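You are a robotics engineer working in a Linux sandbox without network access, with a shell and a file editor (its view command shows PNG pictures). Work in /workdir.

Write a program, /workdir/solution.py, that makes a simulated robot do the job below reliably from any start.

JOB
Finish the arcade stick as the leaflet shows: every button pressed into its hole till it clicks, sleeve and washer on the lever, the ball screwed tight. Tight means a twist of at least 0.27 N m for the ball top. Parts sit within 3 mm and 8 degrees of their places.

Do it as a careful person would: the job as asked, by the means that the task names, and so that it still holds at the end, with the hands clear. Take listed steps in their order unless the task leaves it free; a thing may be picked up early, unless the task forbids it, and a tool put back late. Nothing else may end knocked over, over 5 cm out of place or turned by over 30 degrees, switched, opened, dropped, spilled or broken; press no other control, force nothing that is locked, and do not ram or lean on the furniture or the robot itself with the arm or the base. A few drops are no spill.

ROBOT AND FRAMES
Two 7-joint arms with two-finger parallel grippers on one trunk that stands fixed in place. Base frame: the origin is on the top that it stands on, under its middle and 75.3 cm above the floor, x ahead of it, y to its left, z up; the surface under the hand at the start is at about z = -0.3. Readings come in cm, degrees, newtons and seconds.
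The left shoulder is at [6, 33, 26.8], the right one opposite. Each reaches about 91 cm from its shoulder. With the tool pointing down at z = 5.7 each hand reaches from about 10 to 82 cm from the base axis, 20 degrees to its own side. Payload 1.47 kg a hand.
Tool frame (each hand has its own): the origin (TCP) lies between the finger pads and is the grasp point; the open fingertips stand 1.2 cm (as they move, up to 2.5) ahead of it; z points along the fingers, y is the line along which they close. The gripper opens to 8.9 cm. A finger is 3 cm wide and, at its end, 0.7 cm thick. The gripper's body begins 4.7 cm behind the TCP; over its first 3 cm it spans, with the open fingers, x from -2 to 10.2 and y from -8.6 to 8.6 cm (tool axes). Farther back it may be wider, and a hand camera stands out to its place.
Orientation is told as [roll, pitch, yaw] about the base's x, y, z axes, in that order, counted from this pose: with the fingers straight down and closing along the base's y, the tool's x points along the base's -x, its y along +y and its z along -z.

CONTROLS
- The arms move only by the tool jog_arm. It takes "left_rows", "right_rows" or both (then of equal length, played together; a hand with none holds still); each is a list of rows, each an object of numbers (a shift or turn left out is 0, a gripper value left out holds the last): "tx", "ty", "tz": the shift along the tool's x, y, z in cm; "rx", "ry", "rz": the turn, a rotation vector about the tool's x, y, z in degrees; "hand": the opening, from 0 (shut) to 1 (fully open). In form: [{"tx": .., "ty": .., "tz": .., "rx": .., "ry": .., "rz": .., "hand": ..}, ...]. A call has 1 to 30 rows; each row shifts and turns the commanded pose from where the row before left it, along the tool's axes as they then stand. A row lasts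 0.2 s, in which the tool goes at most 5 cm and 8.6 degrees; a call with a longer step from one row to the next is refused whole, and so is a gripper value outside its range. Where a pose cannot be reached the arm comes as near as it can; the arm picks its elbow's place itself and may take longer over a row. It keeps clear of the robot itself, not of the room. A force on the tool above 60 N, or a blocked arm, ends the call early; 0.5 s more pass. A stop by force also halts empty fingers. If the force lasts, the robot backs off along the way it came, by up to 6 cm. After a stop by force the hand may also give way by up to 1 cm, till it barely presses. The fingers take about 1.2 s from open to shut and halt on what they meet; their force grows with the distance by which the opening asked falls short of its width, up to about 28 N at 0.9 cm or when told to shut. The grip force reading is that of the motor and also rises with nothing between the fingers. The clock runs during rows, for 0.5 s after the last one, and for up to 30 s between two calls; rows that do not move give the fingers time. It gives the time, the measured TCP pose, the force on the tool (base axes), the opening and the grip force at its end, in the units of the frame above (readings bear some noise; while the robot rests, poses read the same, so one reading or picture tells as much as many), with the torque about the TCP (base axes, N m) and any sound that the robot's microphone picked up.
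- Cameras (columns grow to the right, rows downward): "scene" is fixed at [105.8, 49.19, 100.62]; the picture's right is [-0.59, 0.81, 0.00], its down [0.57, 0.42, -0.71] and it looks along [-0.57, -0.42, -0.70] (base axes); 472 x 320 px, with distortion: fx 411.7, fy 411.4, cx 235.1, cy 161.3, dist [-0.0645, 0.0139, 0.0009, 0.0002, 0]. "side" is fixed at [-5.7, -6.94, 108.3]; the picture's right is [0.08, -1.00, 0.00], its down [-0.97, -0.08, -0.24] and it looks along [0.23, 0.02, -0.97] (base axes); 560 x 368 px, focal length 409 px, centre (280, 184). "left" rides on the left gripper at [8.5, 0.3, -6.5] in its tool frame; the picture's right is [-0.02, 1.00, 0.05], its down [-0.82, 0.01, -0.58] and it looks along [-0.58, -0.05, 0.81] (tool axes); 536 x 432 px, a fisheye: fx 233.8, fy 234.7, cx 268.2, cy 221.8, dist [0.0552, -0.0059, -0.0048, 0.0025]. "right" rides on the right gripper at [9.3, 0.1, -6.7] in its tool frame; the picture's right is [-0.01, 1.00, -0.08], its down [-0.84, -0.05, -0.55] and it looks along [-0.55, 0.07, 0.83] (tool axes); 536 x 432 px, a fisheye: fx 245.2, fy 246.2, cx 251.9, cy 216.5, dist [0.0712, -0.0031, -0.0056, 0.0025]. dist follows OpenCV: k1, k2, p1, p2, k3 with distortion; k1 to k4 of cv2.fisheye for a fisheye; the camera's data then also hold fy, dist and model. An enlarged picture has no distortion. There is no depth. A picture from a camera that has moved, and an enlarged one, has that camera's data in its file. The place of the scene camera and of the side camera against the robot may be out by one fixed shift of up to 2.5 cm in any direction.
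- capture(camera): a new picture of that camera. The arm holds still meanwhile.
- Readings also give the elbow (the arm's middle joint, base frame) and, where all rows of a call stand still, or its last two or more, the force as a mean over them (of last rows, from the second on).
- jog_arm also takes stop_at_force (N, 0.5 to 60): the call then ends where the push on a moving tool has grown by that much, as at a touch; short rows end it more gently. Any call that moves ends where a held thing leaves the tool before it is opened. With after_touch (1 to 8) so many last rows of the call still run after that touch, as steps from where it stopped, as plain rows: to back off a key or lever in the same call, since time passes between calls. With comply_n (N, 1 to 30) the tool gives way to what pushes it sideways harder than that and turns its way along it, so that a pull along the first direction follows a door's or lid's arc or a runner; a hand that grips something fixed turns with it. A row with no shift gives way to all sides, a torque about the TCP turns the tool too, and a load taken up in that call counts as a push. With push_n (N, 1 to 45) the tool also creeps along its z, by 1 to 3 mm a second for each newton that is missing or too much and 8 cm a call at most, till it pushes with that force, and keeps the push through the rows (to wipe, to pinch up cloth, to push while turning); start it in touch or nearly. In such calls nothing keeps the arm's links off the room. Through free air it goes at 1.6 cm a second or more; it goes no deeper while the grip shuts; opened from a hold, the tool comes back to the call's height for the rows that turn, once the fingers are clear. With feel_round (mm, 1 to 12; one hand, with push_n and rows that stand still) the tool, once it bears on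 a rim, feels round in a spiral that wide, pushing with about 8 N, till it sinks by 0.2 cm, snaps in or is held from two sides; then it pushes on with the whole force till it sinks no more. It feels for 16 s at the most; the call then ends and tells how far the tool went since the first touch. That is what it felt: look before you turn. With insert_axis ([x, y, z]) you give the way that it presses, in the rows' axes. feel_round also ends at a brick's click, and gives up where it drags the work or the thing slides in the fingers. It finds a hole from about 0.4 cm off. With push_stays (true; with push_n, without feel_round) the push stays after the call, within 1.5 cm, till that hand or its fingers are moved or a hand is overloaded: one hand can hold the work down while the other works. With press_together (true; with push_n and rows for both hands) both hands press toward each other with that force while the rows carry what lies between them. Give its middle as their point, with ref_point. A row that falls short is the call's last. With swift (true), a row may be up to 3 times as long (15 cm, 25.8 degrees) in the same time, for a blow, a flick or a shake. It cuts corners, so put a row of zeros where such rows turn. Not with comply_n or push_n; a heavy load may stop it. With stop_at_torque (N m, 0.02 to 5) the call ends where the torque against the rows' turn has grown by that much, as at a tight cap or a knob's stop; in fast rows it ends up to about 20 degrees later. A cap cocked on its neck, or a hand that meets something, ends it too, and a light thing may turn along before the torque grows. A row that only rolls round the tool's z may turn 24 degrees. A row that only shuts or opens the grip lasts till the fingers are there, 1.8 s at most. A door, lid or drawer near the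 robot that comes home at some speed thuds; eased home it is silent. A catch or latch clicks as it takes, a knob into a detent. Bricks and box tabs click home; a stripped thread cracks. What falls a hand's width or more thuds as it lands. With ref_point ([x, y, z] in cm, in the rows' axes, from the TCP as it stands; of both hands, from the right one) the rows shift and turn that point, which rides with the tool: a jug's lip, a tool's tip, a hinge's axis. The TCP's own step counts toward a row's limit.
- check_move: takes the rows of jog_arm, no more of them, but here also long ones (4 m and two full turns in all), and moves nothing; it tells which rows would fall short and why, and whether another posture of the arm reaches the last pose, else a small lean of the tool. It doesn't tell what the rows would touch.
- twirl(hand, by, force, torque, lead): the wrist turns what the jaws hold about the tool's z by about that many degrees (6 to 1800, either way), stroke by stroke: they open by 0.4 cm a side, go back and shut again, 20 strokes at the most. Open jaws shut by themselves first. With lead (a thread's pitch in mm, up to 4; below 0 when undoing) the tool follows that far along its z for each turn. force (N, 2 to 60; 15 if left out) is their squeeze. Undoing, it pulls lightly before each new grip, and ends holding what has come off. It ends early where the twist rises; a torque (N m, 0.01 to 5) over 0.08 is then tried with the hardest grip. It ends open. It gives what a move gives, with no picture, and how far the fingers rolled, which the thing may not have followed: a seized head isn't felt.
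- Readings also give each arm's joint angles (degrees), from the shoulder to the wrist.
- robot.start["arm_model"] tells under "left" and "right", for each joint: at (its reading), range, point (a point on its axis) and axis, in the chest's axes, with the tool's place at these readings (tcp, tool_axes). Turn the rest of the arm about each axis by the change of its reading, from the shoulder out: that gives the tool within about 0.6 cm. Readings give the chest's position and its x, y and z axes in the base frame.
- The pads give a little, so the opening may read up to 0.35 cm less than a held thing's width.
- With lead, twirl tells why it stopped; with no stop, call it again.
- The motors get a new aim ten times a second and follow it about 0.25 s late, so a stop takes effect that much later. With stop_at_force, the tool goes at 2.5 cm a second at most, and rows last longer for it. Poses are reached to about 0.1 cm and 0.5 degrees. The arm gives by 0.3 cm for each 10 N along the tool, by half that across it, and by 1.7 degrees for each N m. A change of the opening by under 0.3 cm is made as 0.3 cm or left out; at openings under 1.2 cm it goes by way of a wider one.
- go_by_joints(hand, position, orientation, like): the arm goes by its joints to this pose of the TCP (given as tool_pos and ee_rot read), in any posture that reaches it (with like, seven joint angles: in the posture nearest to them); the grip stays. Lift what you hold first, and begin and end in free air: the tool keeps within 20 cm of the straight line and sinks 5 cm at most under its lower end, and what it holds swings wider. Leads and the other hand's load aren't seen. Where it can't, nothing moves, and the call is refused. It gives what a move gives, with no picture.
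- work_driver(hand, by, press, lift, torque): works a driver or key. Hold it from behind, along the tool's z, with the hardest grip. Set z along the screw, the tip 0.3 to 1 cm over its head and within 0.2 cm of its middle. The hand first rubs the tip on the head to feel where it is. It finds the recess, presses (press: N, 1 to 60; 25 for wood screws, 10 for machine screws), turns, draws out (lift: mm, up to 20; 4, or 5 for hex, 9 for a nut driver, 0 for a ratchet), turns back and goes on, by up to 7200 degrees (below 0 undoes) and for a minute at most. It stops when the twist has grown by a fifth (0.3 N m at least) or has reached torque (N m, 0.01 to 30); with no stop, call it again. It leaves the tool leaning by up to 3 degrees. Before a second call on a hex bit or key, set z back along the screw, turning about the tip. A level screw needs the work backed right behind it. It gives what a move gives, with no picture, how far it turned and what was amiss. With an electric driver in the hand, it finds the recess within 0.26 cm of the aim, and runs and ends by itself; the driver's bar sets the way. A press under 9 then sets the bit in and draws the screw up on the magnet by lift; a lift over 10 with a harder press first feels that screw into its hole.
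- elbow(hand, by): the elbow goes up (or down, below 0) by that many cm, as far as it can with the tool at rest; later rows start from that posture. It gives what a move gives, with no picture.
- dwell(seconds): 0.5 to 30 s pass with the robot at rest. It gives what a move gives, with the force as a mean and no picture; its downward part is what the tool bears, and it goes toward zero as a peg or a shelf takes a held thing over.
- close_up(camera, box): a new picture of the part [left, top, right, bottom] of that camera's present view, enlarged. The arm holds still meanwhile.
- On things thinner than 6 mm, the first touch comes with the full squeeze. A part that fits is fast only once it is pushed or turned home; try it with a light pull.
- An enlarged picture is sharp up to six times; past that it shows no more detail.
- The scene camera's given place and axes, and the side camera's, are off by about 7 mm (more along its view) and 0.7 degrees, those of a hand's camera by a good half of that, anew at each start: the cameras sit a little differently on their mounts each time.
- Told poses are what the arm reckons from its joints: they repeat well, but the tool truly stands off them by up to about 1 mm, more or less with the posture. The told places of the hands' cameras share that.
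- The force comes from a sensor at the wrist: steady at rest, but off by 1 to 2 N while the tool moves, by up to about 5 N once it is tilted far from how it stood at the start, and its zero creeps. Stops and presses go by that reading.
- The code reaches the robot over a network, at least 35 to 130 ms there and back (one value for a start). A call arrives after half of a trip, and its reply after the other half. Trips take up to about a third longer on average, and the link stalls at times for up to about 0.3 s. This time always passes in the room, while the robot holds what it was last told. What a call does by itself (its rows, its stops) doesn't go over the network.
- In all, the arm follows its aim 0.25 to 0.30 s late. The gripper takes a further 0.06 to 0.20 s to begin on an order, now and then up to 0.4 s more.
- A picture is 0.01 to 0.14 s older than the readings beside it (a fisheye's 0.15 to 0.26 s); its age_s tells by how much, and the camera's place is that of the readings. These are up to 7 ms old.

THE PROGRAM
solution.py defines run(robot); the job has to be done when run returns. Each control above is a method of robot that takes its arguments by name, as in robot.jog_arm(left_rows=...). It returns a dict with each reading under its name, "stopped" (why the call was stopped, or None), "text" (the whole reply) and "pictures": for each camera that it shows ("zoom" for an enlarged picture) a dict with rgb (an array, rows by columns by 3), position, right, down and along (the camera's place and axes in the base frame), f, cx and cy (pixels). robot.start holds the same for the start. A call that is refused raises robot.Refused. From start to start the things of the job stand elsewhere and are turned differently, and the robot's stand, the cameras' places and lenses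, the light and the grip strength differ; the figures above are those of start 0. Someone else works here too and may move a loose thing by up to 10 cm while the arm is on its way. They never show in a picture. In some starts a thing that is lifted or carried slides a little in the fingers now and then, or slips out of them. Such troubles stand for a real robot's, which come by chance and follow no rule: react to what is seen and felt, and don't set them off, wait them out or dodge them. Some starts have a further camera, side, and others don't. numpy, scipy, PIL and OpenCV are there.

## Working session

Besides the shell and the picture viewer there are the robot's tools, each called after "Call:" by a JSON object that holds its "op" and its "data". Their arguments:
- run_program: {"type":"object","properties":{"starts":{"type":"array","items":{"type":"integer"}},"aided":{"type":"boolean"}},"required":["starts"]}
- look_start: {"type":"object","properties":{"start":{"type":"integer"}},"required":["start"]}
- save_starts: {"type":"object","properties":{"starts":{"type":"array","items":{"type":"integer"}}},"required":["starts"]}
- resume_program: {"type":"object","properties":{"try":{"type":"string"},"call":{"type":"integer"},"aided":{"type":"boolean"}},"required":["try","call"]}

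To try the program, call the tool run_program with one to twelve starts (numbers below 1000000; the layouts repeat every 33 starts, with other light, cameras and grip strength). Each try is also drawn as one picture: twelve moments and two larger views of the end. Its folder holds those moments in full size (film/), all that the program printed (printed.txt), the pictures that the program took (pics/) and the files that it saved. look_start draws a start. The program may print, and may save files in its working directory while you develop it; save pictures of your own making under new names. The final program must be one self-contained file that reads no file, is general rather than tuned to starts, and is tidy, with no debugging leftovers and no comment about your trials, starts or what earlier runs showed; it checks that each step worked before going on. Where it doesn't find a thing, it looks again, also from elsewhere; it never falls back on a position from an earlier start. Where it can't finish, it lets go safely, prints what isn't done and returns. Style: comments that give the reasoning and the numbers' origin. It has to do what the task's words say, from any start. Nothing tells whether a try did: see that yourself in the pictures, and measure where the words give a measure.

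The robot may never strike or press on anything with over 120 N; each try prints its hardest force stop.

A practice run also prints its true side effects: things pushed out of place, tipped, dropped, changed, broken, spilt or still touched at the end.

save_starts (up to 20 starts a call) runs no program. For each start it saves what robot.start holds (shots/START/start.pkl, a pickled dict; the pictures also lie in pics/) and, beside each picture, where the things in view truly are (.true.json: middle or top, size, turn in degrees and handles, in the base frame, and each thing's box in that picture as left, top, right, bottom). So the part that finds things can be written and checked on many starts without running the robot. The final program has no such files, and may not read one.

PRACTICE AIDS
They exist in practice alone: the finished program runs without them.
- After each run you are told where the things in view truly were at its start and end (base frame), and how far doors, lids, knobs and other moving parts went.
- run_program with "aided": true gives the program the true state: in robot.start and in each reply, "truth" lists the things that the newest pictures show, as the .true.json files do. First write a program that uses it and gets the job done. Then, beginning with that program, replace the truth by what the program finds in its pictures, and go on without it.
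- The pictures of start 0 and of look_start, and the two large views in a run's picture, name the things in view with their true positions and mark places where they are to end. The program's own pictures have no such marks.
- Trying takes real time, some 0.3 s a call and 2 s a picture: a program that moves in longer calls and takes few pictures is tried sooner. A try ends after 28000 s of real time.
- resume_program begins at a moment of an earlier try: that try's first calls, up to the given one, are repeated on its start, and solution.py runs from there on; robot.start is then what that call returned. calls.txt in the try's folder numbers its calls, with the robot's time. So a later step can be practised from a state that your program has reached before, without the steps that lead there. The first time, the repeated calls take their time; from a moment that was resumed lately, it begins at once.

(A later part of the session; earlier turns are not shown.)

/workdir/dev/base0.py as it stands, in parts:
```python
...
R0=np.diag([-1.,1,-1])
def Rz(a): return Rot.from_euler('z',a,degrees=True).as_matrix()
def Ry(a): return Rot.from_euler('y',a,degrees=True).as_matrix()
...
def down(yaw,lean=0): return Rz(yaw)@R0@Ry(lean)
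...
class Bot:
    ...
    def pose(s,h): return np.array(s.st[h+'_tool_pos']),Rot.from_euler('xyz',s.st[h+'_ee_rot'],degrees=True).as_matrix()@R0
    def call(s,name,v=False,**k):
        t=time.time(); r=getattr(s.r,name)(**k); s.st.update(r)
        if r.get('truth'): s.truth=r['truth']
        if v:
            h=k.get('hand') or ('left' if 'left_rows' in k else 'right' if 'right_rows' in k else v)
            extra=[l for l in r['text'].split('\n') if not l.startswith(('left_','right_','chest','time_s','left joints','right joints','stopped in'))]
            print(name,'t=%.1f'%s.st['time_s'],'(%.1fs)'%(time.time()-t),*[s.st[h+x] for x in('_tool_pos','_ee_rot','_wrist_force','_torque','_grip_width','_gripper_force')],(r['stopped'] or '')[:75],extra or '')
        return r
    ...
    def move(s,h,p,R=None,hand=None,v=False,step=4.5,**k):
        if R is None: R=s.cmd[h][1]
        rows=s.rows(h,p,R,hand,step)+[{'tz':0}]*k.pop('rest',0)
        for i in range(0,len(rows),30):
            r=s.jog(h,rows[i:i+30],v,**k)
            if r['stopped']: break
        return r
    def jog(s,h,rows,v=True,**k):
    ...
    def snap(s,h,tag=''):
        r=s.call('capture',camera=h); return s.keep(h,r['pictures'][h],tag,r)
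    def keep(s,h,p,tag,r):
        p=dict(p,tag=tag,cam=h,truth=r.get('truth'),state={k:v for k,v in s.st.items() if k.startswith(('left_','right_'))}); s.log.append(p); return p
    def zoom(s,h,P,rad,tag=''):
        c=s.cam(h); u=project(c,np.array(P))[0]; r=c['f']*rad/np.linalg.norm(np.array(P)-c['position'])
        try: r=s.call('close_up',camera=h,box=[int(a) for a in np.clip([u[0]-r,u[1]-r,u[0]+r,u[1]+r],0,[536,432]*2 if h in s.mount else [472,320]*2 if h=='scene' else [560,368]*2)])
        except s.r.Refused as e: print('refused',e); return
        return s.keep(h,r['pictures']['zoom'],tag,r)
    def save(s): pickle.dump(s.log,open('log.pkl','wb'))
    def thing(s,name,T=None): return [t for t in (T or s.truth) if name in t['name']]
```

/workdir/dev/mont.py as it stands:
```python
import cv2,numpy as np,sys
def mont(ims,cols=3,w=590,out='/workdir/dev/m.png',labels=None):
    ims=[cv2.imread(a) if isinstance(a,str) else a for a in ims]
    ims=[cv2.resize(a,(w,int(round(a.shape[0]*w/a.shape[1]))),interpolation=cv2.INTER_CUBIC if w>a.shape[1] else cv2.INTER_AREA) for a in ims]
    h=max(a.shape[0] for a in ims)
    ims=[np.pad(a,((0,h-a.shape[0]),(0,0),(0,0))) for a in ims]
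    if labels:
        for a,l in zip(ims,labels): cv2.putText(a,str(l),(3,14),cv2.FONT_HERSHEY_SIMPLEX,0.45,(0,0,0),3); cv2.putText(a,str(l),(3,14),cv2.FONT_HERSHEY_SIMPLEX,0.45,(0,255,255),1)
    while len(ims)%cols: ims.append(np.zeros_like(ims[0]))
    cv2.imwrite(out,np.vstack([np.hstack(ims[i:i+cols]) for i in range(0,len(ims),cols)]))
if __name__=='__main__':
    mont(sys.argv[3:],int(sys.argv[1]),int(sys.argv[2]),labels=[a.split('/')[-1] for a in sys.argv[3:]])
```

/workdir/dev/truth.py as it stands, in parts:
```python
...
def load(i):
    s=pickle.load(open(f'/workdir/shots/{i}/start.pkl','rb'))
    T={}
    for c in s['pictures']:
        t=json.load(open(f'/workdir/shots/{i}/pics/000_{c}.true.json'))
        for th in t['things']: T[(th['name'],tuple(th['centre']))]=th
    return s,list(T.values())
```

View /workdir/dev/m.png

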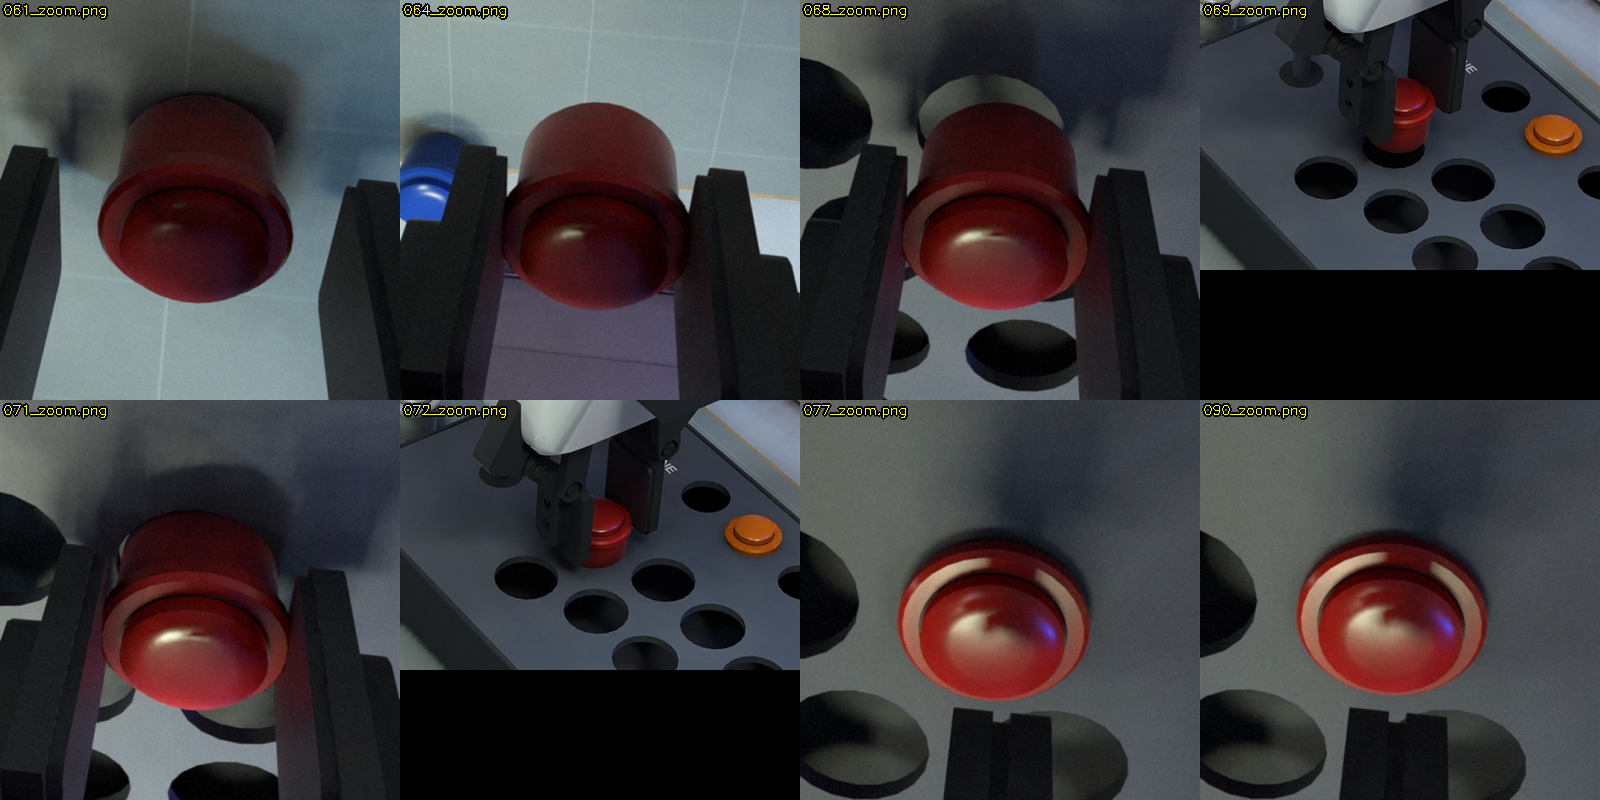

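```bash
cd /workdir
cat > /tmp/a.py <<'E'
import sys; sys.path.insert(0,'/workdir/dev')
import ba0; from ba0 import *
L=pickle.load(open('/workdir/runs/007_start3/log.pkl','rb'))
x=np.load('/workdir/dev/x3.npy'); x[10]=-.5; x[12+29:12+34]=[-10.76,.86,.62,3.38,7.26]; ba0.m0=x[12:].copy()
x=run(L[:12],x,False); print(); print(x[12:38].reshape(13,2)); print(x[38:]); np.save('/workdir/dev/x3b.npy',x)
x=run(L[:12],x,True); print(); print(x[38:])
E
python3 /tmp/a.py
cat dev/base0.py - > solution.py <<'E'
def run(robot):
    b=Bot(robot); T=b.truth; h='left'
    top=np.array([53.36,5.63,4.45]); Rc=Rz(93.92); L=top+Rc@[-7.776,-1.368,0]
    b.move('right',[40,-35,38]); b.move(h,b.pose(h)[0]*[1,1,0]+[0,0,33])
    def inhand(tag):
        p,Q=b.pose(h); b.zoom(h,p+Q@[0,0,2.8],3.2,tag)
    def tell(name): print([(t['name'],t['centre'],t['yaw'],t['tilt'],t['foot_top_z']) for t in b.truth if name in t['name'] or 'case' in t['name']])
    R=down(150)
    # name, grip: fingertips above the part's foot, final foot height over panel while still held
    for name,g,zin in (('sleeve',1.1,.5),('washer',-.5,1.2),('ball',.7,1.5)):
        t=b.thing(name,T)[0]; P=np.array(t['centre'][:2])+[.05,-.03]; w=t['size'][0]; z0=t['foot_top_z'][0]
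        if name=='sleeve': R=down(100)
        b.move(h,[*P,14],R,hand=(w+1.4)/8.9); b.move(h,[*P,z0+g+2.45],R,rest=1); inhand('pre')
        b.jog(h,[{'hand':max(0,w-1)/8.9}]); b.move(h,[*P,14],R,rest=2,v=True); inhand('held'); tell(name)
        R=down(150)
        b.move(h,[*L[:2],14],R); b.move(h,[*L[:2],7.7+.4+g+2.45],R,rest=2,v=True); inhand('above'); b.zoom('scene',L+[0,0,3],6); tell(name)
        b.move(h,L+[0,0,zin+g+2.45],R,v=True,step=.2,stop_at_force=4)
        inhand('in'); b.zoom('scene',L+[0,0,3],6); tell(name)
        if name=='ball':
            b.jog(h,[{'tz':.1}])
            for k in range(4):
                r=b.call('twirl',True,hand=h,by=720,torque=.36,lead=1.0); print(r['text'] if k==0 else ''); b.zoom('scene',L+[0,0,3],6); tell(name)
                if r['stopped']: break
            b.cmd[h]=b.pose(h); R=b.cmd[h][1]
        b.jog(h,[{'hand':(w+1)/8.9}]); b.move(h,L+[0,0,10],R); b.zoom(h,L+[0,0,2],4,'released'); tell(name)
    b.save()
E
```

```text
10 0.18703986066991618 [53.359  5.673  4.412 93.773  0.044 -0.367 -0.24   0.087  0.139 -0.12  -0.655 -0.   ]
6 0.1845985550502316 [53.358  5.673  4.41  93.76   0.043 -0.372 -0.237  0.094  0.14  -0.138 -0.669 -0.   ]
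3 0.17873245131074472 [53.358  5.674  4.412 93.771  0.033 -0.372 -0.284  0.078  0.141 -0.136 -0.76  -0.   ]
2 0.1763477536980255 [53.358  5.674  4.414 93.756  0.035 -0.371 -0.295  0.075  0.151 -0.15  -0.772 -0.   ]
2 0.17665684527263015 [53.358  5.674  4.413 93.761  0.034 -0.371 -0.294  0.076  0.149 -0.146 -0.769 -0.   ]
427 [ 0.017  0.008 -0.01 ] 0.189 | 417 [0.005 0.009 0.01 ] 0.13 | 407 [-0.     0.002 -0.017] 0.212 | 407 [-0.005 -0.01  -0.005] 0.15 | 430 [-0.005  0.001 -0.009] 0.131 | 431 [-0.001  0.011  0.024] 0.14 | 416 [-0.005  0.009 -0.009] 0.156 | 408 [-0.006  0.009  0.007] 0.168 | 407 [-0.017 -0.028 -0.022] 0.315 | 405 [-0.002 -0.007 -0.005] 0.123 | 426 [-0.005 -0.009 -0.013] 0.159 | 414 [-0.001 -0.008 -0.002] 0.15 | 
[[-1.34   5.729]
 [ 2.1    5.728]
 [ 5.634  5.732]
 [ 9.163  5.745]
 [-1.337 -0.753]
 [ 2.1    0.585]
 [ 5.637  0.579]
 [ 9.162  0.015]
 [-1.341 -4.47 ]
 [ 2.099 -3.131]
 [ 5.635 -3.137]
 [ 9.163 -3.709]
 [-7.837 -1.327]]
[  1.108   1.402   1.034 -10.793   0.729   0.837   3.432   7.278  12.215   8.39 ]
10 0.18684650523722374 [53.359  5.673  4.415 93.792  0.04  -0.351 -0.183  0.04   0.132 -0.103 -0.666 -0.004]
6 0.18384293522472092 [53.359  5.673  4.414 93.768  0.042 -0.358 -0.192  0.056  0.14  -0.128 -0.675 -0.003]
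3 0.17542178445672696 [53.36   5.674  4.42  93.767  0.024 -0.349 -0.323  0.018  0.144 -0.137 -0.774 -0.004]
2 0.1724445836896624 [53.359  5.674  4.42  93.756  0.026 -0.351 -0.327  0.023  0.15  -0.148 -0.779 -0.004]
2 0.16991390264701314 [53.359  5.675  4.421 93.756  0.027 -0.352 -0.325  0.025  0.152 -0.147 -0.777 -0.004]
427 [ 0.016  0.005 -0.007] 0.193 | 417 [0.004 0.014 0.003] 0.138 | 407 [ 0.007  0.002 -0.007] 0.214 | 407 [-0.002 -0.009 -0.004] 0.145 | 430 [-0.005  0.004 -0.006] 0.133 | 431 [-0.002  0.006  0.016] 0.139 | 415 [-0.004  0.008  0.002] 0.154 | 409 [-0.007  0.009  0.008] 0.164 | 407 [-0.013 -0.029 -0.016] 0.314 | 405 [-0.003 -0.008 -0.006] 0.116 | 426 [-0.005 -0.011 -0.002] 0.165 | 414 [-0.    -0.008 -0.002] 0.154 | 
[  1.113   1.409   1.039 -10.847   0.732   0.838   3.449   7.316  12.276   8.434]
```

Call:
{"op": "run_program", "data": {"starts": [3], "aided": true}}

```text
start 3: the program ran to its end; ended at 184 s after 57 calls; force stops 0; side effects: none; picture: runs/008_start3/film.png
truly, at the start (base frame, cm): arcade stick case middle [53.3, 5.7, 3.8], turned 94.0 degrees; shaft sleeve middle [68.1, 36.7, 1.1], turned 82.0 degrees; dust washer middle [43.2, 27.9, 1.3], turned -99.0 degrees; large red pushbutton middle [53.4, 28.2, 1.3], turned 57.0 degrees; large yellow pushbutton middle [40.0, -26.4, 0.4], turned -167.0 degrees; large green pushbutton middle [46.0, -23.2, 1.3], turned 138.0 degrees; large blue pushbutton middle [70.0, 2.9, 1.3], turned 56.0 degrees; large blue pushbutton middle [58.2, 38.9, 1.3], turned -144.0 degrees; large red pushbutton middle [68.2, 32.2, 1.3], turned -24.0 degrees; large yellow pushbutton middle [69.7, -15.8, 1.3], turned -83.0 degrees; large green pushbutton middle [51.9, -29.6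, 0.4], turned -148.0 degrees; small white pushbutton middle [54.5, -11.6, 1.3], turned 97.0 degrees; small orange pushbutton middle [50.0, 24.8, 1.3], turned 145.0 degrees; small orange pushbutton middle [71.7, 17.0, 0.4], turned -138.0 degrees; small white pushbutton middle [47.2, -13.2, 1.3], turned -13.0 degrees; ball top middle [50.7, 41.7, 0.7], turned 86.0 degrees
truly, at the end (base frame, cm): arcade stick case middle [53.3, 5.6, 3.8], turned 94.0 degrees; shaft sleeve middle [55.2, -2.1, 5.5], turned 131.0 degrees; dust washer middle [55.2, -2.0, 4.5], turned -101.0 degrees; large red pushbutton middle [53.4, 28.2, 1.3], turned 57.0 degrees; large yellow pushbutton middle [40.0, -26.4, 0.4], turned -167.0 degrees; large green pushbutton middle [46.0, -23.2, 1.3], turned 138.0 degrees; large blue pushbutton middle [70.0, 2.9, 1.3], turned 56.0 degrees; large blue pushbutton middle [58.2, 38.9, 1.3], turned -144.0 degrees; large red pushbutton middle [68.2, 32.2, 1.3], turned -24.0 degrees; large yellow pushbutton middle [69.7, -15.8, 1.3], turned -83.0 degrees; large green pushbutton middle [51.9, -29.6, 0.4], turned -148.0 degrees; small white pushbutton middle [54.5, -11.6, 1.3], turned 97.0 degrees; small orange pushbutton middle [50.0, 24.8, 1.3], turned 145.0 degrees; small orange pushbutton middle [71.7, 17.0, 0.4], turned -138.0 degrees; small white pushbutton middle [47.2, -13.2, 1.3], turned -13.0 degrees; ball top middle [55.2, -2.1, 8.3], turned -103.0 degrees
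.1, -0.2] [-0.01, 0.0, 0.01] 3.31 24.9  
[('arcade stick case', [53.3, 5.7, 3.8], 94.0, 0, [0.0, 7.7]), ('ball top', [55.2, -2.0, 9.3], 85.0, 1, [7.7, 11.0])]
jog_arm t=50.8 (3.6s) [55.2, -2.09, 10.5] [0.1, 0.2, 149.7] [-0.1, 0.1, 0.5] [-0.07, 0.01, 0.0] 3.31 24.6 stopped in row 6 (left hand): the force on the tool changed by as much as w 
[('arcade stick case', [53.3, 5.7, 3.8], 94.0, 0, [0.0, 7.7]), ('ball top', [55.2, -2.1, 8.7], 85.0, 0, [7.1, 10.3])]
jog_arm t=51.7 (1.8s) [55.2, -2.09, 10.5] [0.2, 0.2, 149.8] [-0.8, 0.6, 2.4] [-0.05, 0.05, 0.01] 3.31 24.3  
twirl t=103.8 (80.8s) [55.16, -2.18, 10.24] [0.0, -0.5, 149.7] [0.1, 0.1, -0.1] [0.0, 0.01, 0.01] 4.82 0.1  ['fingers rolled: 720.0', 'strokes: 6']
time_s: 103.8
left_tool_pos: [55.16, -2.18, 10.24]
left_ee_rot: [0.0, -0.5, 149.7]
left_wrist_force: [0.1, 0.1, -0.1]
left_mean force: [0.06, 0.31, -0.17]
left_torque: [0.0, 0.01, 0.01]
left_grip_width: 4.82
left_gripper_force: 0.1
left_joint angles: [42.2, 33.8, -8.2, 91.5, 5.6, 55.5, 1.8]
left_elbow: [21.81, 19.7, 48.3]
right_tool_pos: [40.04, -34.98, 38.02]
right_ee_rot: [0.0, 0.0, 0.0]
right_wrist_force: [0.2, -0.2, 0.2]
right_mean force: [0.13, -0.22, 0.15]
right_torque: [0.03, 0.04, -0.02]
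right_grip_width: 8.89
right_gripper_force: 0.0
right_joint angles: [23.8, -27.6, -19.6, 116.3, -9.0, 89.9, -173.8]
right_elbow: [-1.69, -38.3, 55.12]
chest position: [-0.02, 0.01, 26.81]
chest axes: [[1.0, 0.0, 0.0], [0.0, 1.0, 0.0], [0.0, 0.0, 1.0]]
fingers rolled: 720.0
strokes: 6
[('arcade stick case', [53.3, 5.6, 3.8], 94.0, 0, [0.0, 7.7]), ('ball top', [55.2, -2.1, 8.5], 84.0, 0, [6.9, 10.1])]
twirl t=146.9 (71.0s) [55.19, -2.11, 10.09] [1.1, 0.0, -30.5] [0.0, 0.1, -0.2] [-0.01, 0.01, 0.02] 4.82 0.1  ['fingers rolled: 720.0', 'strokes: 5']

[('arcade stick case', [53.3, 5.6, 3.8], 94.0, 0, [0.0, 7.7]), ('ball top', [55.2, -2.1, 8.3], 83.0, 0, [6.7, 9.9])]
twirl t=181.7 (57.3s) [55.22, -2.07, 10.08] [0.6, -0.7, 28.1] [0.0, 0.3, -0.2] [-0.03, 0.0, 0.02] 4.79 0.1 the twist at the wrist rose to the torque asked for ['fingers rolled: 139.0', 'strokes: 4', 'stopped: the twist at the wrist rose to the torque asked for']

[('arcade stick case', [53.3, 5.6, 3.8], 94.0, 0, [0.0, 7.7]), ('ball top', [55.2, -2.1, 8.3], -103.0, 0, [6.7, 9.8])]
jog_arm t=182.8 (0.8s) [55.22, -2.07, 10.08] [0.6, -0.7, 28.1] [0.0, 0.2, -0.2] [-0.03, 0.0, 0.02] 4.32 0.0  
[('arcade stick case', [53.3, 5.6, 3.8], 94.0, 0, [0.0, 7.7]), ('ball top', [55.2, -2.1, 8.3], -103.0, 0, [6.7, 9.8])]
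```

```bash
cd /workdir; D=$(ls -d runs/* | tail -1); cut -c1-420 $D/printed.txt | head -60; P=$D/pics; python3 dev/mont.py 6 300 $(ls $P/*zoom.png | sed -n '2,7p;9,14p;16,21p')
```

```text
jog_arm t=9.5 (1.7s) [68.11, 36.6, 3.57] [-0.1, -0.1, 100.0] [0.0, 0.1, 0.0] [-0.02, 0.0, 0.0] 1.12 21.2  
jog_arm t=11.1 (2.6s) [68.12, 36.63, 13.98] [-0.1, -0.1, 100.0] [0.0, 0.2, 0.0] [-0.04, -0.01, 0.0] 1.12 21.4  
[('arcade stick case', [53.3, 5.7, 3.8], 94.0, 0, [0.0, 7.7]), ('shaft sleeve', [68.1, 36.6, 11.6], 76.0, 0, [10.5, 12.7])]
jog_arm t=15.0 (2.0s) [55.2, -2.03, 11.64] [0.0, 0.0, 150.1] [0.1, 0.1, 0.0] [-0.01, 0.01, 0.0] 1.12 21.3  
[('arcade stick case', [53.3, 5.7, 3.8], 94.0, 0, [0.0, 7.7]), ('shaft sleeve', [55.3, -2.0, 9.2], 126.0, 0, [8.1, 10.4])]
jog_arm t=18.9 (6.3s) [55.18, -2.06, 8.48] [-0.1, 0.0, 150.1] [0.0, 0.2, 0.2] [-0.03, 0.0, 0.01] 1.12 22.1  
[('arcade stick case', [53.3, 5.7, 3.8], 94.0, 0, [0.0, 7.7]), ('shaft sleeve', [55.2, -2.1, 6.2], 127.0, 0, [5.1, 7.4])]
jog_arm t=20.1 (1.1s) [55.18, -2.06, 8.49] [-0.1, 0.0, 150.1] [-0.1, 0.1, 0.2] [-0.02, -0.01, 0.01] 2.16 0.0  
[('arcade stick case', [53.3, 5.7, 3.8], 94.0, 0, [0.0, 7.7]), ('shaft sleeve', [55.2, -2.1, 5.5], 131.0, 0, [4.4, 6.7])]
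jog_arm t=27.0 (3.3s) [43.24, 27.86, 3.1] [-0.1, 0.0, 150.2] [0.0, 0.3, 0.2] [-0.03, 0.0, 0.01] 3.2 27.0  
jog_arm t=28.6 (3.4s) [43.22, 27.92, 13.99] [0.0, 0.0, 150.2] [-0.2, 0.1, -0.1] [-0.01, -0.03, 0.0] 3.2 27.4  
[('arcade stick case', [53.3, 5.7, 3.8], 94.0, 0, [0.0, 7.7]), ('dust washer', [43.2, 27.9, 12.2], -97.0, 0, [12.1, 12.3])]
jog_arm t=32.1 (2.5s) [55.23, -2.05, 9.99] [-0.1, 0.0, 150.2] [-0.1, 0.1, 0.0] [-0.02, -0.01, 0.01] 3.2 27.6  
[('arcade stick case', [53.3, 5.7, 3.8], 94.0, 0, [0.0, 7.7]), ('dust washer', [55.2, -2.0, 8.2], -97.0, 0, [8.1, 8.3])]
jog_arm t=35.5 (6.2s) [55.23, -2.02, 7.51] [-0.1, 0.0, 150.1] [0.0, 0.1, 0.0] [0.0, -0.01, 0.0] 3.2 27.1  
[('arcade stick case', [53.3, 5.7, 3.8], 94.0, 0, [0.0, 7.7]), ('dust washer', [55.2, -2.0, 5.7], -97.0, 0, [5.6, 5.8])]
jog_arm t=36.9 (1.4s) [55.23, -2.01, 7.52] [-0.1, 0.0, 150.2] [0.0, 0.1, 0.0] [0.0, 0.0, 0.0] 4.54 0.1  
[('arcade stick case', [53.3, 5.7, 3.8], 94.0, 0, [0.0, 7.7]), ('dust washer', [55.2, -2.0, 4.5], -101.0, 0, [4.4, 4.6])]
jog_arm t=43.3 (2.7s) [50.56, 41.37, 2.47] [1.1, 0.3, 149.3] [-7.2, -6.2, 12.2] [-0.43, 0.2, -0.16] 3.31 25.3  
jog_arm t=44.9 (2.5s) [50.7, 41.73, 13.89] [0.1, 0.1, 149.8] [0.0, 0.1, -0.3] [-0.01, -0.01, 0.0] 3.31 24.9  
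[('arcade stick case', [53.3, 5.7, 3.8], 94.0, 0, [0.0, 7.7]), ('ball top', [50.7, 41.7, 12.1], 85.0, 1, [10.5, 13.7])]
jog_arm t=48.8 (1.7s) [55.2, -2.02, 11.13] [0.1, 0.1, 149.8] [0.0, 0.1, -0.2] [-0.01, 0.0, 0.01] 3.31 24.9  
[('arcade stick case', [53.3, 5.7, 3.8], 94.0, 0, [0.0, 7.7]), ('ball top', [55.2, -2.0, 9.3], 85.0, 1, [7.7, 11.0])]
jog_arm t=50.8 (3.6s) [55.2, -2.09, 10.5] [0.1, 0.2, 149.7] [-0.1, 0.1, 0.5] [-0.07, 0.01, 0.0] 3.31 24.6 stopped in row 6 (left hand): the force on the tool changed by as much as w 
[('arcade stick case', [53.3, 5.7, 3.8], 94.0, 0, [0.0, 7.7]), ('ball top', [55.2, -2.1, 8.7], 85.0, 0, [7.1, 10.3])]
jog_arm t=51.7 (1.8s) [55.2, -2.09, 10.5] [0.2, 0.2, 149.8] [-0.8, 0.6, 2.4] [-0.05, 0.05, 0.01] 3.31 24.3  
twirl t=103.8 (80.8s) [55.16, -2.18, 10.24] [0.0, -0.5, 149.7] [0.1, 0.1, -0.1] [0.0, 0.01, 0.01] 4.82 0.1  ['fingers rolled: 720.0', 'strokes: 6']
time_s: 103.8
left_tool_pos: [55.16, -2.18, 10.24]
left_ee_rot: [0.0, -0.5, 149.7]
left_wrist_force: [0.1, 0.1, -0.1]
left_mean force: [0.06, 0.31, -0.17]
left_torque: [0.0, 0.01, 0.01]
left_grip_width: 4.82
left_gripper_force: 0.1
left_joint angles: [42.2, 33.8, -8.2, 91.5, 5.6, 55.5, 1.8]
left_elbow: [21.81, 19.7, 48.3]
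right_tool_pos: [40.04, -34.98, 38.02]
right_ee_rot: [0.0, 0.0, 0.0]
right_wrist_force: [0.2, -0.2, 0.2]
right_mean force: [0.13, -0.22, 0.15]
right_torque: [0.03, 0.04, -0.02]
right_grip_width: 8.89
right_gripper_force: 0.0
right_joint angles: [23.8, -27.6, -19.6, 116.3, -9.0, 89.9, -173.8]
right_elbow: [-1.69, -38.3, 55.12]
chest position: [-0.02, 0.01, 26.81]
chest axes: [[1.0, 0.0, 0.0], [0.0, 1.0, 0.0], [0.0, 0.0, 1.0]]
fingers rolled: 720.0
strokes: 6
[('arcade stick case', [53.3, 5.6, 3.8], 94.0, 0, [0.0, 7.7]), ('ball top', [55.2, -2.1, 8.5], 84.0, 0, [6.9, 10.1])]
twirl t=146.9 (71.0s) [55.19, -2.11, 10.09] [1.1, 0.0, -30.5] [0.0, 0.1, -0.2] [-0.01, 0.01, 0.02] 4.82 0.1  ['fingers rolled: 720.0', 'strokes: 5']

[('arcade stick case', [53.3, 5.6, 3.8], 94.0, 0, [0.0, 7.7]), ('ball top', [55.2, -2.1, 8.3], 83.0, 0, [6.7, 9.9])]
twirl t=181.7 (57.3s) [55.22, -2.07, 10.08] [0.6, -0.7, 28.1] [0.0, 0.3, -0.2] [-0.03, 0.0, 0.02] 4.79 0.1 the twist at the wrist rose to the torque asked for ['fingers rolled: 139.0', 'strokes: 4', 'stopped: the twist at the wrist rose to the torque asked for']

[('arcade stick case', [53.3, 5.6, 3.8], 94.0, 0, [0.0, 7.7]), ('ball top', [55.2, -2.1, 8.3], -103.0, 0, [6.7, 9.8])]
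jog_arm t=182.8 (0.8s) [55.22, -2.07, 10.08] [0.6, -0.7, 28.1] [0.0, 0.2, -0.2] [-0.03, 0.0, 0.02] 4.32 0.0  
[('arcade stick case', [53.3, 5.6, 3.8], 94.0, 0, [0.0, 7.7]), ('ball top', [55.2, -2.1, 8.3], -103.0, 0, [6.7, 9.8])]
```

View /workdir/dev/m.png

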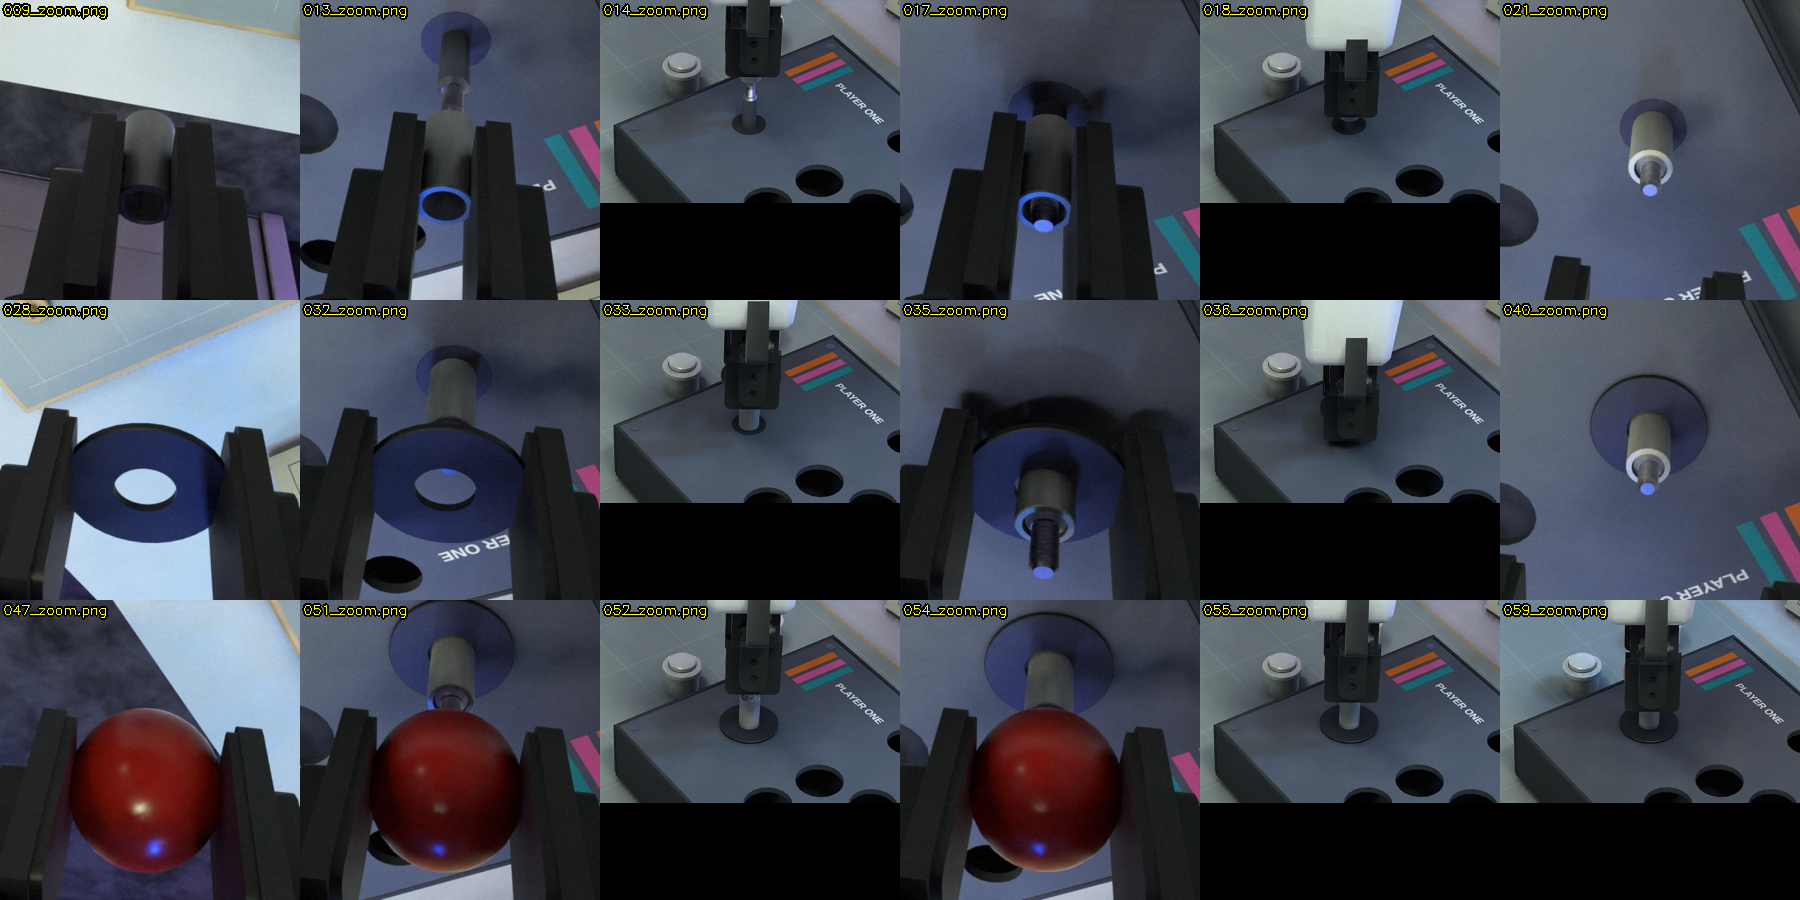

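```bash
cd /workdir
cat dev/base0.py - > solution.py <<'E'
class Kin:
    def __init__(s,m,chest):
        s.at=np.array(m['at']); s.pt=np.array(m['point'])+chest; s.ax=np.array(m['axis']); s.tcp=np.array(m['tcp'])+chest; s.R=np.array(m['tool_axes']).T; s.rng=np.array(m['range'])
    def fk(s,q):
        R=np.eye(3); t=np.zeros(3); P=[];A=[]
        for p,a,M in zip(s.pt,s.ax,Rot.from_rotvec(s.ax*(q-s.at)[:,None],degrees=True).as_matrix()):
            P.append(R@p+t); A.append(R@a); t=t+R@(p-M@p); R=R@M
        return R@s.tcp+t,R@s.R,np.array(P),np.array(A)
    def ik(s,p,R,q,free=(0,1,3,4,5,6)):
        q=np.array(q,float); free=list(free)
        for i in range(100):
            x,Q,P,A=s.fk(q); e=np.r_[(p-x)/30,Rot.from_matrix(R@Q.T).as_rotvec()]
            J=np.r_[np.cross(A,x-P).T/30,A.T][:,free]; d=J.T@np.linalg.solve(J@J.T+1e-3*np.eye(6),e); q[free]+=np.degrees(d)*min(1,.3/(abs(d).max()+1e-9))
        q[6]=(q[6]+180)%360-180
        return q
def run(robot):
    b=Bot(robot); print(time.time()%1e4); print(robot.start['arm_model'])
    K={h:Kin(robot.start['arm_model'][h],np.array(robot.start['chest position'])) for h in('left','right')}
    for h in K: b.move(h,b.pose(h)[0]*[1,1,0]+[0,0,40])
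    def go(h,p,R):
        q=np.array(b.st[h+'_joint angles']); q[2]=0; q=K[h].ik(np.array(p,float),R,q); print(q.round(1))
        try: b.call('go_by_joints',True,hand=h,position=list(map(float,p)),orientation=Rot.from_matrix(R@R0).as_euler('xyz',degrees=True).tolist(),like=q.tolist())
        except robot.Refused as e: print('refused',e)
        print(b.st[h+'_joint angles'],K[h].fk(np.array(b.st[h+'_joint angles']))[0].round(2)); b.cmd[h]=b.pose(h)
    go('left',[20,60,42],down(90)); go('right',[20,-60,42],down(-90))
    for c in('scene','side'):
        if c in b.cams:
            b.snap(c); W,H=(472,320) if c=='scene' else (560,368)
            for i in range(2):
                for j in range(2): r=b.call('close_up',camera=c,box=[i*W//2,j*H//2,(i+1)*W//2,(j+1)*H//2]); b.keep(c,r['pictures']['zoom'],'',r)
    for h,s in(('left',1),('right',-1)):
        for p,yaw,lean in(([45,22*s,38],170*s,0),([50,0,38],170*s,-20),([45,35*s,38],90*s,-25),([55,20*s,38],170*s,-30)):
            go(h,p,down(yaw,lean)); c=b.snap(h); print(c['position']); 
            t=time.time(); r=b.call('close_up',camera=h,box=[0,0,268,216]); c=b.keep(h,r['pictures']['zoom'],'',r); print(c['position'],c['f'],c['cx'],c['cy'],c['rgb'].shape,time.time()-t)
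        b.snap('scene')
        t=time.time(); print(robot.check_move(**{h+'_rows':[{'tx':30},{'ty':10}]}),time.time()-t)
        print(robot.check_move(**{h+'_rows':[{'tz':3}]}))
        go(h,[20,60*s,42],down(90*s))
    b.save(); print(time.time()%1e4)
E
```

```text
(no output)
```

Call:
{"op": "run_program", "data": {"starts": [32,1025]}}

```text
start 32: the program ran to its end; ended at 27 s after 46 calls; force stops 0; side effects: none; picture: runs/009_start32/film.png
truly, at the start (base frame, cm): arcade stick case middle [50.0, 16.3, 4.5], turned 120.0 degrees; shaft sleeve middle [37.4, 48.3, 1.0], turned 148.0 degrees; dust washer middle [39.1, 34.7, 2.0], turned 125.0 degrees; large red pushbutton middle [50.0, 38.0, 2.1], turned 160.0 degrees; large yellow pushbutton middle [47.1, -1.3, 2.1], turned -134.0 degrees; large green pushbutton middle [59.7, 46.7, 2.1], turned -42.0 degrees; large blue pushbutton middle [63.9, 21.7, 2.1], turned -115.0 degrees; large blue pushbutton middle [76.9, 0.9, 1.2], turned 73.0 degrees; large red pushbutton middle [52.3, 47.7, 2.1], turned 46.0 degrees; large yellow pushbutton middle [40.7, 42.7, 2.1], turned 35.0 degrees; large green pushbutton middle [75.3, 6.2, 1.2], turned -100.0 degrees; small white pushbutton middle [44.8, 32.2, 2.1], turned -156.0 degrees; small orange pushbutton middle [48.7, -23.4, 1.2], turned 77.0 degrees; small orange pushbutton middle [60.2, -4.8, 2.1], turned 144.0 degrees; small white pushbutton middle [64.2, 31.8, 2.1], turned -170.0 degrees; ball top middle [48.3, -18.4, 2.4], turned -8.0 degrees
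truly, at the end (base frame, cm): arcade stick case middle [50.0, 16.3, 4.5], turned 120.0 degrees; shaft sleeve middle [37.4, 48.3, 1.0], turned 148.0 degrees; dust washer middle [39.1, 34.7, 2.0], turned 125.0 degrees; large red pushbutton middle [50.0, 38.0, 2.1], turned 160.0 degrees; large yellow pushbutton middle [47.1, -1.3, 2.1], turned -134.0 degrees; large green pushbutton middle [59.7, 46.7, 2.1], turned -42.0 degrees; large blue pushbutton middle [63.9, 21.7, 2.1], turned -115.0 degrees; large blue pushbutton middle [76.9, 0.9, 1.2], turned 73.0 degrees; large red pushbutton middle [52.3, 47.7, 2.1], turned 46.0 degrees; large yellow pushbutton middle [40.7, 42.7, 2.1], turned 35.0 degrees; large green pushbutton middle [75.3, 6.2, 1.2], turned -100.0 degrees; small white pushbutton middle [44.8, 32.2, 2.1], turned -156.0 degrees; small orange pushbutton middle [48.7, -23.4, 1.2], turned 77.0 degrees; small orange pushbutton middle [60.2, -4.8, 2.1], turned 144.0 degrees; small white pushbutton middle [64.2, 31.8, 2.1], turned -170.0 degrees; ball top middle [48.3, -18.4, 2.4], turned -8.0 degrees
0.01, 0.05, 0.01] 8.9 0.0  
[14.9, -14.9, -2.2, 110.0, -24.9, 90.8, -76.4] [44.98 34.97 37.99]
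[44.38 23.85 39.78]
[44.39 23.85 39.78] 251.6 539.3 539.3 (536, 536, 3) 0.639214277267456
[ 13.6  52.8   0.   12.    2.9 144.6   5.5]
refused it found no way there; nothing moved
[14.9, -14.9, -2.2, 110.0, -24.9, 90.8, -76.4] [44.98 34.97 37.99]
[44.4  23.84 39.78]
[44.4  23.84 39.78] 251.6 539.3 539.3 (536, 536, 3) 0.5747416019439697
{'stopped': None, 'text': 'every row is in reach', 'every row is in reach': '', 'pictures': {}} 0.11191606521606445
{'stopped': None, 'text': 'every row is in reach', 'every row is in reach': '', 'pictures': {}}
[ -62.6  -30.2    0.   113.1    0.    97.1 -152.6]
go_by_joints t=17.6 (2.1s) [19.91, 59.98, 42.05] [-0.1, 0.0, 90.0] [0.0, 0.0, -0.1] [-0.01, 0.03, 0.01] 8.9 0.0  
[-58.3, -30.4, -2.9, 113.1, -1.4, 97.2, -151.0] [19.93 59.97 42.07]
[ 15.8 -13.4   0.  106.   -0.   87.4   5.8]
go_by_joints t=21.4 (3.5s) [44.96, -21.95, 38.01] [0.0, 0.1, -169.7] [-0.1, -0.2, 0.2] [0.02, -0.02, 0.01] 8.9 0.0  
[14.2, -13.5, 1.4, 106.1, 0.3, 87.2, 5.3] [ 45.   -21.96  38.04]
[ 53.52 -19.81  44.35]
[ 53.52 -19.83  44.35] 241.2 517.1 517.1 (536, 536, 3) 0.6078927516937256
[ 32.8  38.3   0.   37.3   8.9 121.7  26.3]
refused it found no way there; nothing moved
[14.2, -13.5, 1.4, 106.1, 0.3, 87.2, 5.3] [ 45.   -21.96  38.04]
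[ 53.53 -19.85  44.35]
[ 53.53 -19.85  44.35] 241.2 517.1 517.1 (536, 536, 3) 0.5594251155853271
[ 12.2 -14.9   0.  110.1 -24.4  90.5 -76.7]
go_by_joints t=24.2 (2.1s) [44.99, -35.02, 38.01] [0.0, -25.0, -89.8] [0.0, -0.5, 0.1] [0.08, -0.05, 0.01] 8.9 0.1  
[14.2, -15.0, -1.6, 110.1, -24.8, 90.6, -76.5] [ 45.   -34.98  38.01]
[ 44.38 -24.38  40.01]
[ 44.38 -24.38  40.01] 241.2 517.1 517.1 (536, 536, 3) 0.6269378662109375
[ 13.6  52.6   0.   12.3   2.9 144.4   5.5]
refused it found no way there; nothing moved
[14.2, -15.0, -1.6, 110.1, -24.8, 90.6, -76.5] [ 45.   -34.98  38.01]
[ 44.39 -24.37  39.99]
[ 44.39 -24.37  39.99] 241.2 517.1 517.1 (536, 536, 3) 0.6087489128112793
{'stopped': None, 'text': 'every row is in reach', 'every row is in reach': '', 'pictures': {}} 0.11789441108703613
{'stopped': None, 'text': 'every row is in reach', 'every row is in reach': '', 'pictures': {}}
[ -62.6  -30.2    0.   113.1   -0.    97.1 -152.6]
go_by_joints t=27.3 (2.0s) [19.96, -59.99, 41.96] [0.0, 0.0, -89.9] [0.3, -0.2, 0.0] [0.04, 0.02, 0.0] 8.9 0.0  
[-58.2, -30.4, -2.9, 113.2, -1.5, 97.1, -151.0] [ 19.95 -59.99  42.01]
1078.214575767517

start 1025: the program ran to its end; ended at 26 s after 46 calls; force stops 0; side effects: none; picture: runs/009_start1025/film.png
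truly, at the start (base frame, cm): arcade stick case middle [53.7, 0.4, 4.0], turned 79.0 degrees; shaft sleeve middle [41.4, 9.5, 1.4], turned -58.0 degrees; dust washer middle [45.3, 25.1, 1.5], turned -74.0 degrees; large red pushbutton middle [57.2, -17.9, 1.6], turned -81.0 degrees; large yellow pushbutton middle [70.5, -16.0, 0.7], turned -165.0 degrees; large green pushbutton middle [72.2, -9.4, 0.7], turned -11.0 degrees; large blue pushbutton middle [65.1, 25.6, 1.6], turned -173.0 degrees; large blue pushbutton middle [46.7, -32.4, 0.7], turned -12.0 degrees; large red pushbutton middle [53.0, 37.7, 0.8], turned -179.0 degrees; large yellow pushbutton middle [75.1, 16.3, 0.7], turned 133.0 degrees; large green pushbutton middle [46.7, -13.7, 1.6], turned -33.0 degrees; small white pushbutton middle [42.6, 19.5, 1.6], turned 135.0 degrees; small orange pushbutton middle [71.6, -21.0, 0.7], turned -171.0 degrees; small orange pushbutton middle [56.5, 19.3, 1.6], turned 104.0 degrees; small white pushbutton middle [34.0, -30.3, 0.7], turned -125.0 degrees; ball top middle [73.1, 37.8, 1.0], turned 86.0 degrees
truly, at the end (base frame, cm): arcade stick case middle [53.7, 0.4, 4.0], turned 79.0 degrees; shaft sleeve middle [41.4, 9.5, 1.4], turned -58.0 degrees; dust washer middle [45.3, 25.1, 1.5], turned -74.0 degrees; large red pushbutton middle [57.2, -17.9, 1.6], turned -81.0 degrees; large yellow pushbutton middle [70.5, -16.0, 0.7], turned -165.0 degrees; large green pushbutton middle [72.2, -9.4, 0.7], turned -11.0 degrees; large blue pushbutton middle [65.1, 25.6, 1.6], turned -173.0 degrees; large blue pushbutton middle [46.7, -32.4, 0.7], turned -12.0 degrees; large red pushbutton middle [53.0, 37.7, 0.8], turned -179.0 degrees; large yellow pushbutton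 middle [75.1, 16.3, 0.7], turned 133.0 degrees; large green pushbutton middle [46.7, -13.7, 1.6], turned -33.0 degrees; small white pushbutton middle [42.6, 19.5, 1.6], turned 135.0 degrees; small orange pushbutton middle [71.6, -21.0, 0.7], turned -171.0 degrees; small orange pushbutton middle [56.5, 19.3, 1.6], turned 104.0 degrees; small white pushbutton middle [34.0, -30.3, 0.7], turned -125.0 degrees; ball top middle [73.1, 37.8, 1.0], turned 86.0 degrees
.07, -0.05] 8.88 0.0  
[12.6, -14.9, -0.3, 110.1, -24.5, 90.5, -76.8] [45.   35.02 37.96]
[44.81 24.18 40.28]
[44.82 24.17 40.3 ] 244.3 523.8 523.8 (536, 536, 3) 0.6298370361328125
[ 13.6  52.3   0.   12.9   2.9 144.2   5.5]
refused it found no way there; nothing moved
[12.6, -14.9, -0.3, 110.1, -24.5, 90.5, -76.8] [45.   35.02 37.96]
[44.83 24.16 40.3 ]
[44.83 24.16 40.3 ] 244.3 523.8 523.8 (536, 536, 3) 0.509373664855957
{'stopped': None, 'text': 'every row is in reach', 'every row is in reach': '', 'pictures': {}} 0.1295788288116455
{'stopped': None, 'text': 'every row is in reach', 'every row is in reach': '', 'pictures': {}}
[ -62.6  -30.3    0.   113.1    0.    97.1 -152.6]
go_by_joints t=16.5 (2.0s) [20.02, 59.96, 41.95] [0.1, 0.0, 90.2] [0.2, -0.1, 0.0] [0.02, 0.02, 0.01] 8.88 0.1  
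[-58.6, -30.3, -2.5, 113.2, -1.4, 97.2, -150.7] [19.99 59.95 41.95]
[ 15.7 -13.4   0.  106.   -0.   87.4   5.7]
go_by_joints t=20.4 (3.4s) [44.99, -22.0, 37.97] [-0.1, -0.1, -170.0] [-0.2, -0.2, 0.1] [0.03, -0.01, 0.0] 8.88 0.1  
[15.1, -13.3, 0.5, 106.0, 0.2, 87.4, 5.6] [ 45.   -22.    37.95]
[ 54.31 -19.88  44.77]
[ 54.31 -19.89  44.77] 247.6 530.9 530.9 (536, 536, 3) 0.6208889484405518
[ 32.8  38.3   0.   37.2   8.8 121.8  26.3]
refused it found no way there; nothing moved
[15.1, -13.3, 0.5, 106.0, 0.2, 87.4, 5.6] [ 45.   -22.    37.95]
[ 54.31 -19.89  44.77]
[ 54.3  -19.89  44.77] 247.6 530.9 530.9 (536, 536, 3) 0.5334341526031494
[ 12.2 -14.9   0.  110.1 -24.4  90.4 -76.8]
go_by_joints t=23.2 (2.1s) [44.93, -35.0, 38.01] [0.1, -25.0, -90.1] [0.1, 0.5, 0.2] [-0.05, 0.03, -0.02] 8.88 0.1  
[15.0, -15.0, -2.3, 110.1, -25.0, 90.7, -76.1] [ 44.98 -35.    38.  ]
[ 44.51 -23.46  40.12]
[ 44.53 -23.47  40.11] 247.6 530.9 530.9 (536, 536, 3) 0.6144812107086182
[ 13.6  52.8   0.   11.9   2.9 144.6   5.5]
refused it found no way there; nothing moved
[15.0, -15.0, -2.3, 110.1, -25.0, 90.7, -76.1] [ 44.98 -35.    38.  ]
[ 44.54 -23.48  40.12]
[ 44.54 -23.48  40.12] 247.6 530.9 530.9 (536, 536, 3) 0.5487101078033447
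{'stopped': None, 'text': 'every row is in reach', 'every row is in reach': '', 'pictures': {}} 0.10249519348144531
{'stopped': None, 'text': 'every row is in reach', 'every row is in reach': '', 'pictures': {}}
[ -62.6  -30.2    0.   113.1   -0.    97.1 -152.6]
go_by_joints t=26.0 (2.2s) [19.98, -59.98, 42.03] [-0.1, 0.1, -90.0] [-0.3, 0.1, -0.1] [-0.01, -0.05, 0.0] 8.88 0.1  
[-58.5, -30.2, -2.6, 113.0, -1.4, 97.3, -150.9] [ 20.   -59.96  42.02]
1097.5195212364197
```

```bash
cd /workdir; head -1 runs/009_start32/printed.txt; head -1 runs/009_start1025/printed.txt
python3 - <<'E'
import sys; sys.path.insert(0,'/workdir/dev')
from base0 import *; from mont import mont
L=pickle.load(open('/workdir/runs/009_start32/log.pkl','rb'))
M=pickle.load(open('/workdir/runs/009_start1025/log.pkl','rb'))
print([(i,l['cam']) for i,l in enumerate(L)],len(M))
ims=[L[0],L[5],L[10],L[18],L[19],L[-1],M[0],M[-9],M[-1]]
mont([l['rgb'][...,::-1].copy() for l in ims],3,620)
E
```

```text
1039.1408951282501
1060.1619138717651
[(0, 'scene'), (1, 'scene'), (2, 'scene'), (3, 'scene'), (4, 'scene'), (5, 'side'), (6, 'side'), (7, 'side'), (8, 'side'), (9, 'side'), (10, 'left'), (11, 'left'), (12, 'left'), (13, 'left'), (14, 'left'), (15, 'left'), (16, 'left'), (17, 'left'), (18, 'scene'), (19, 'right'), (20, 'right'), (21, 'right'), (22, 'right'), (23, 'right'), (24, 'right'), (25, 'right'), (26, 'right'), (27, 'scene')] 28
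```

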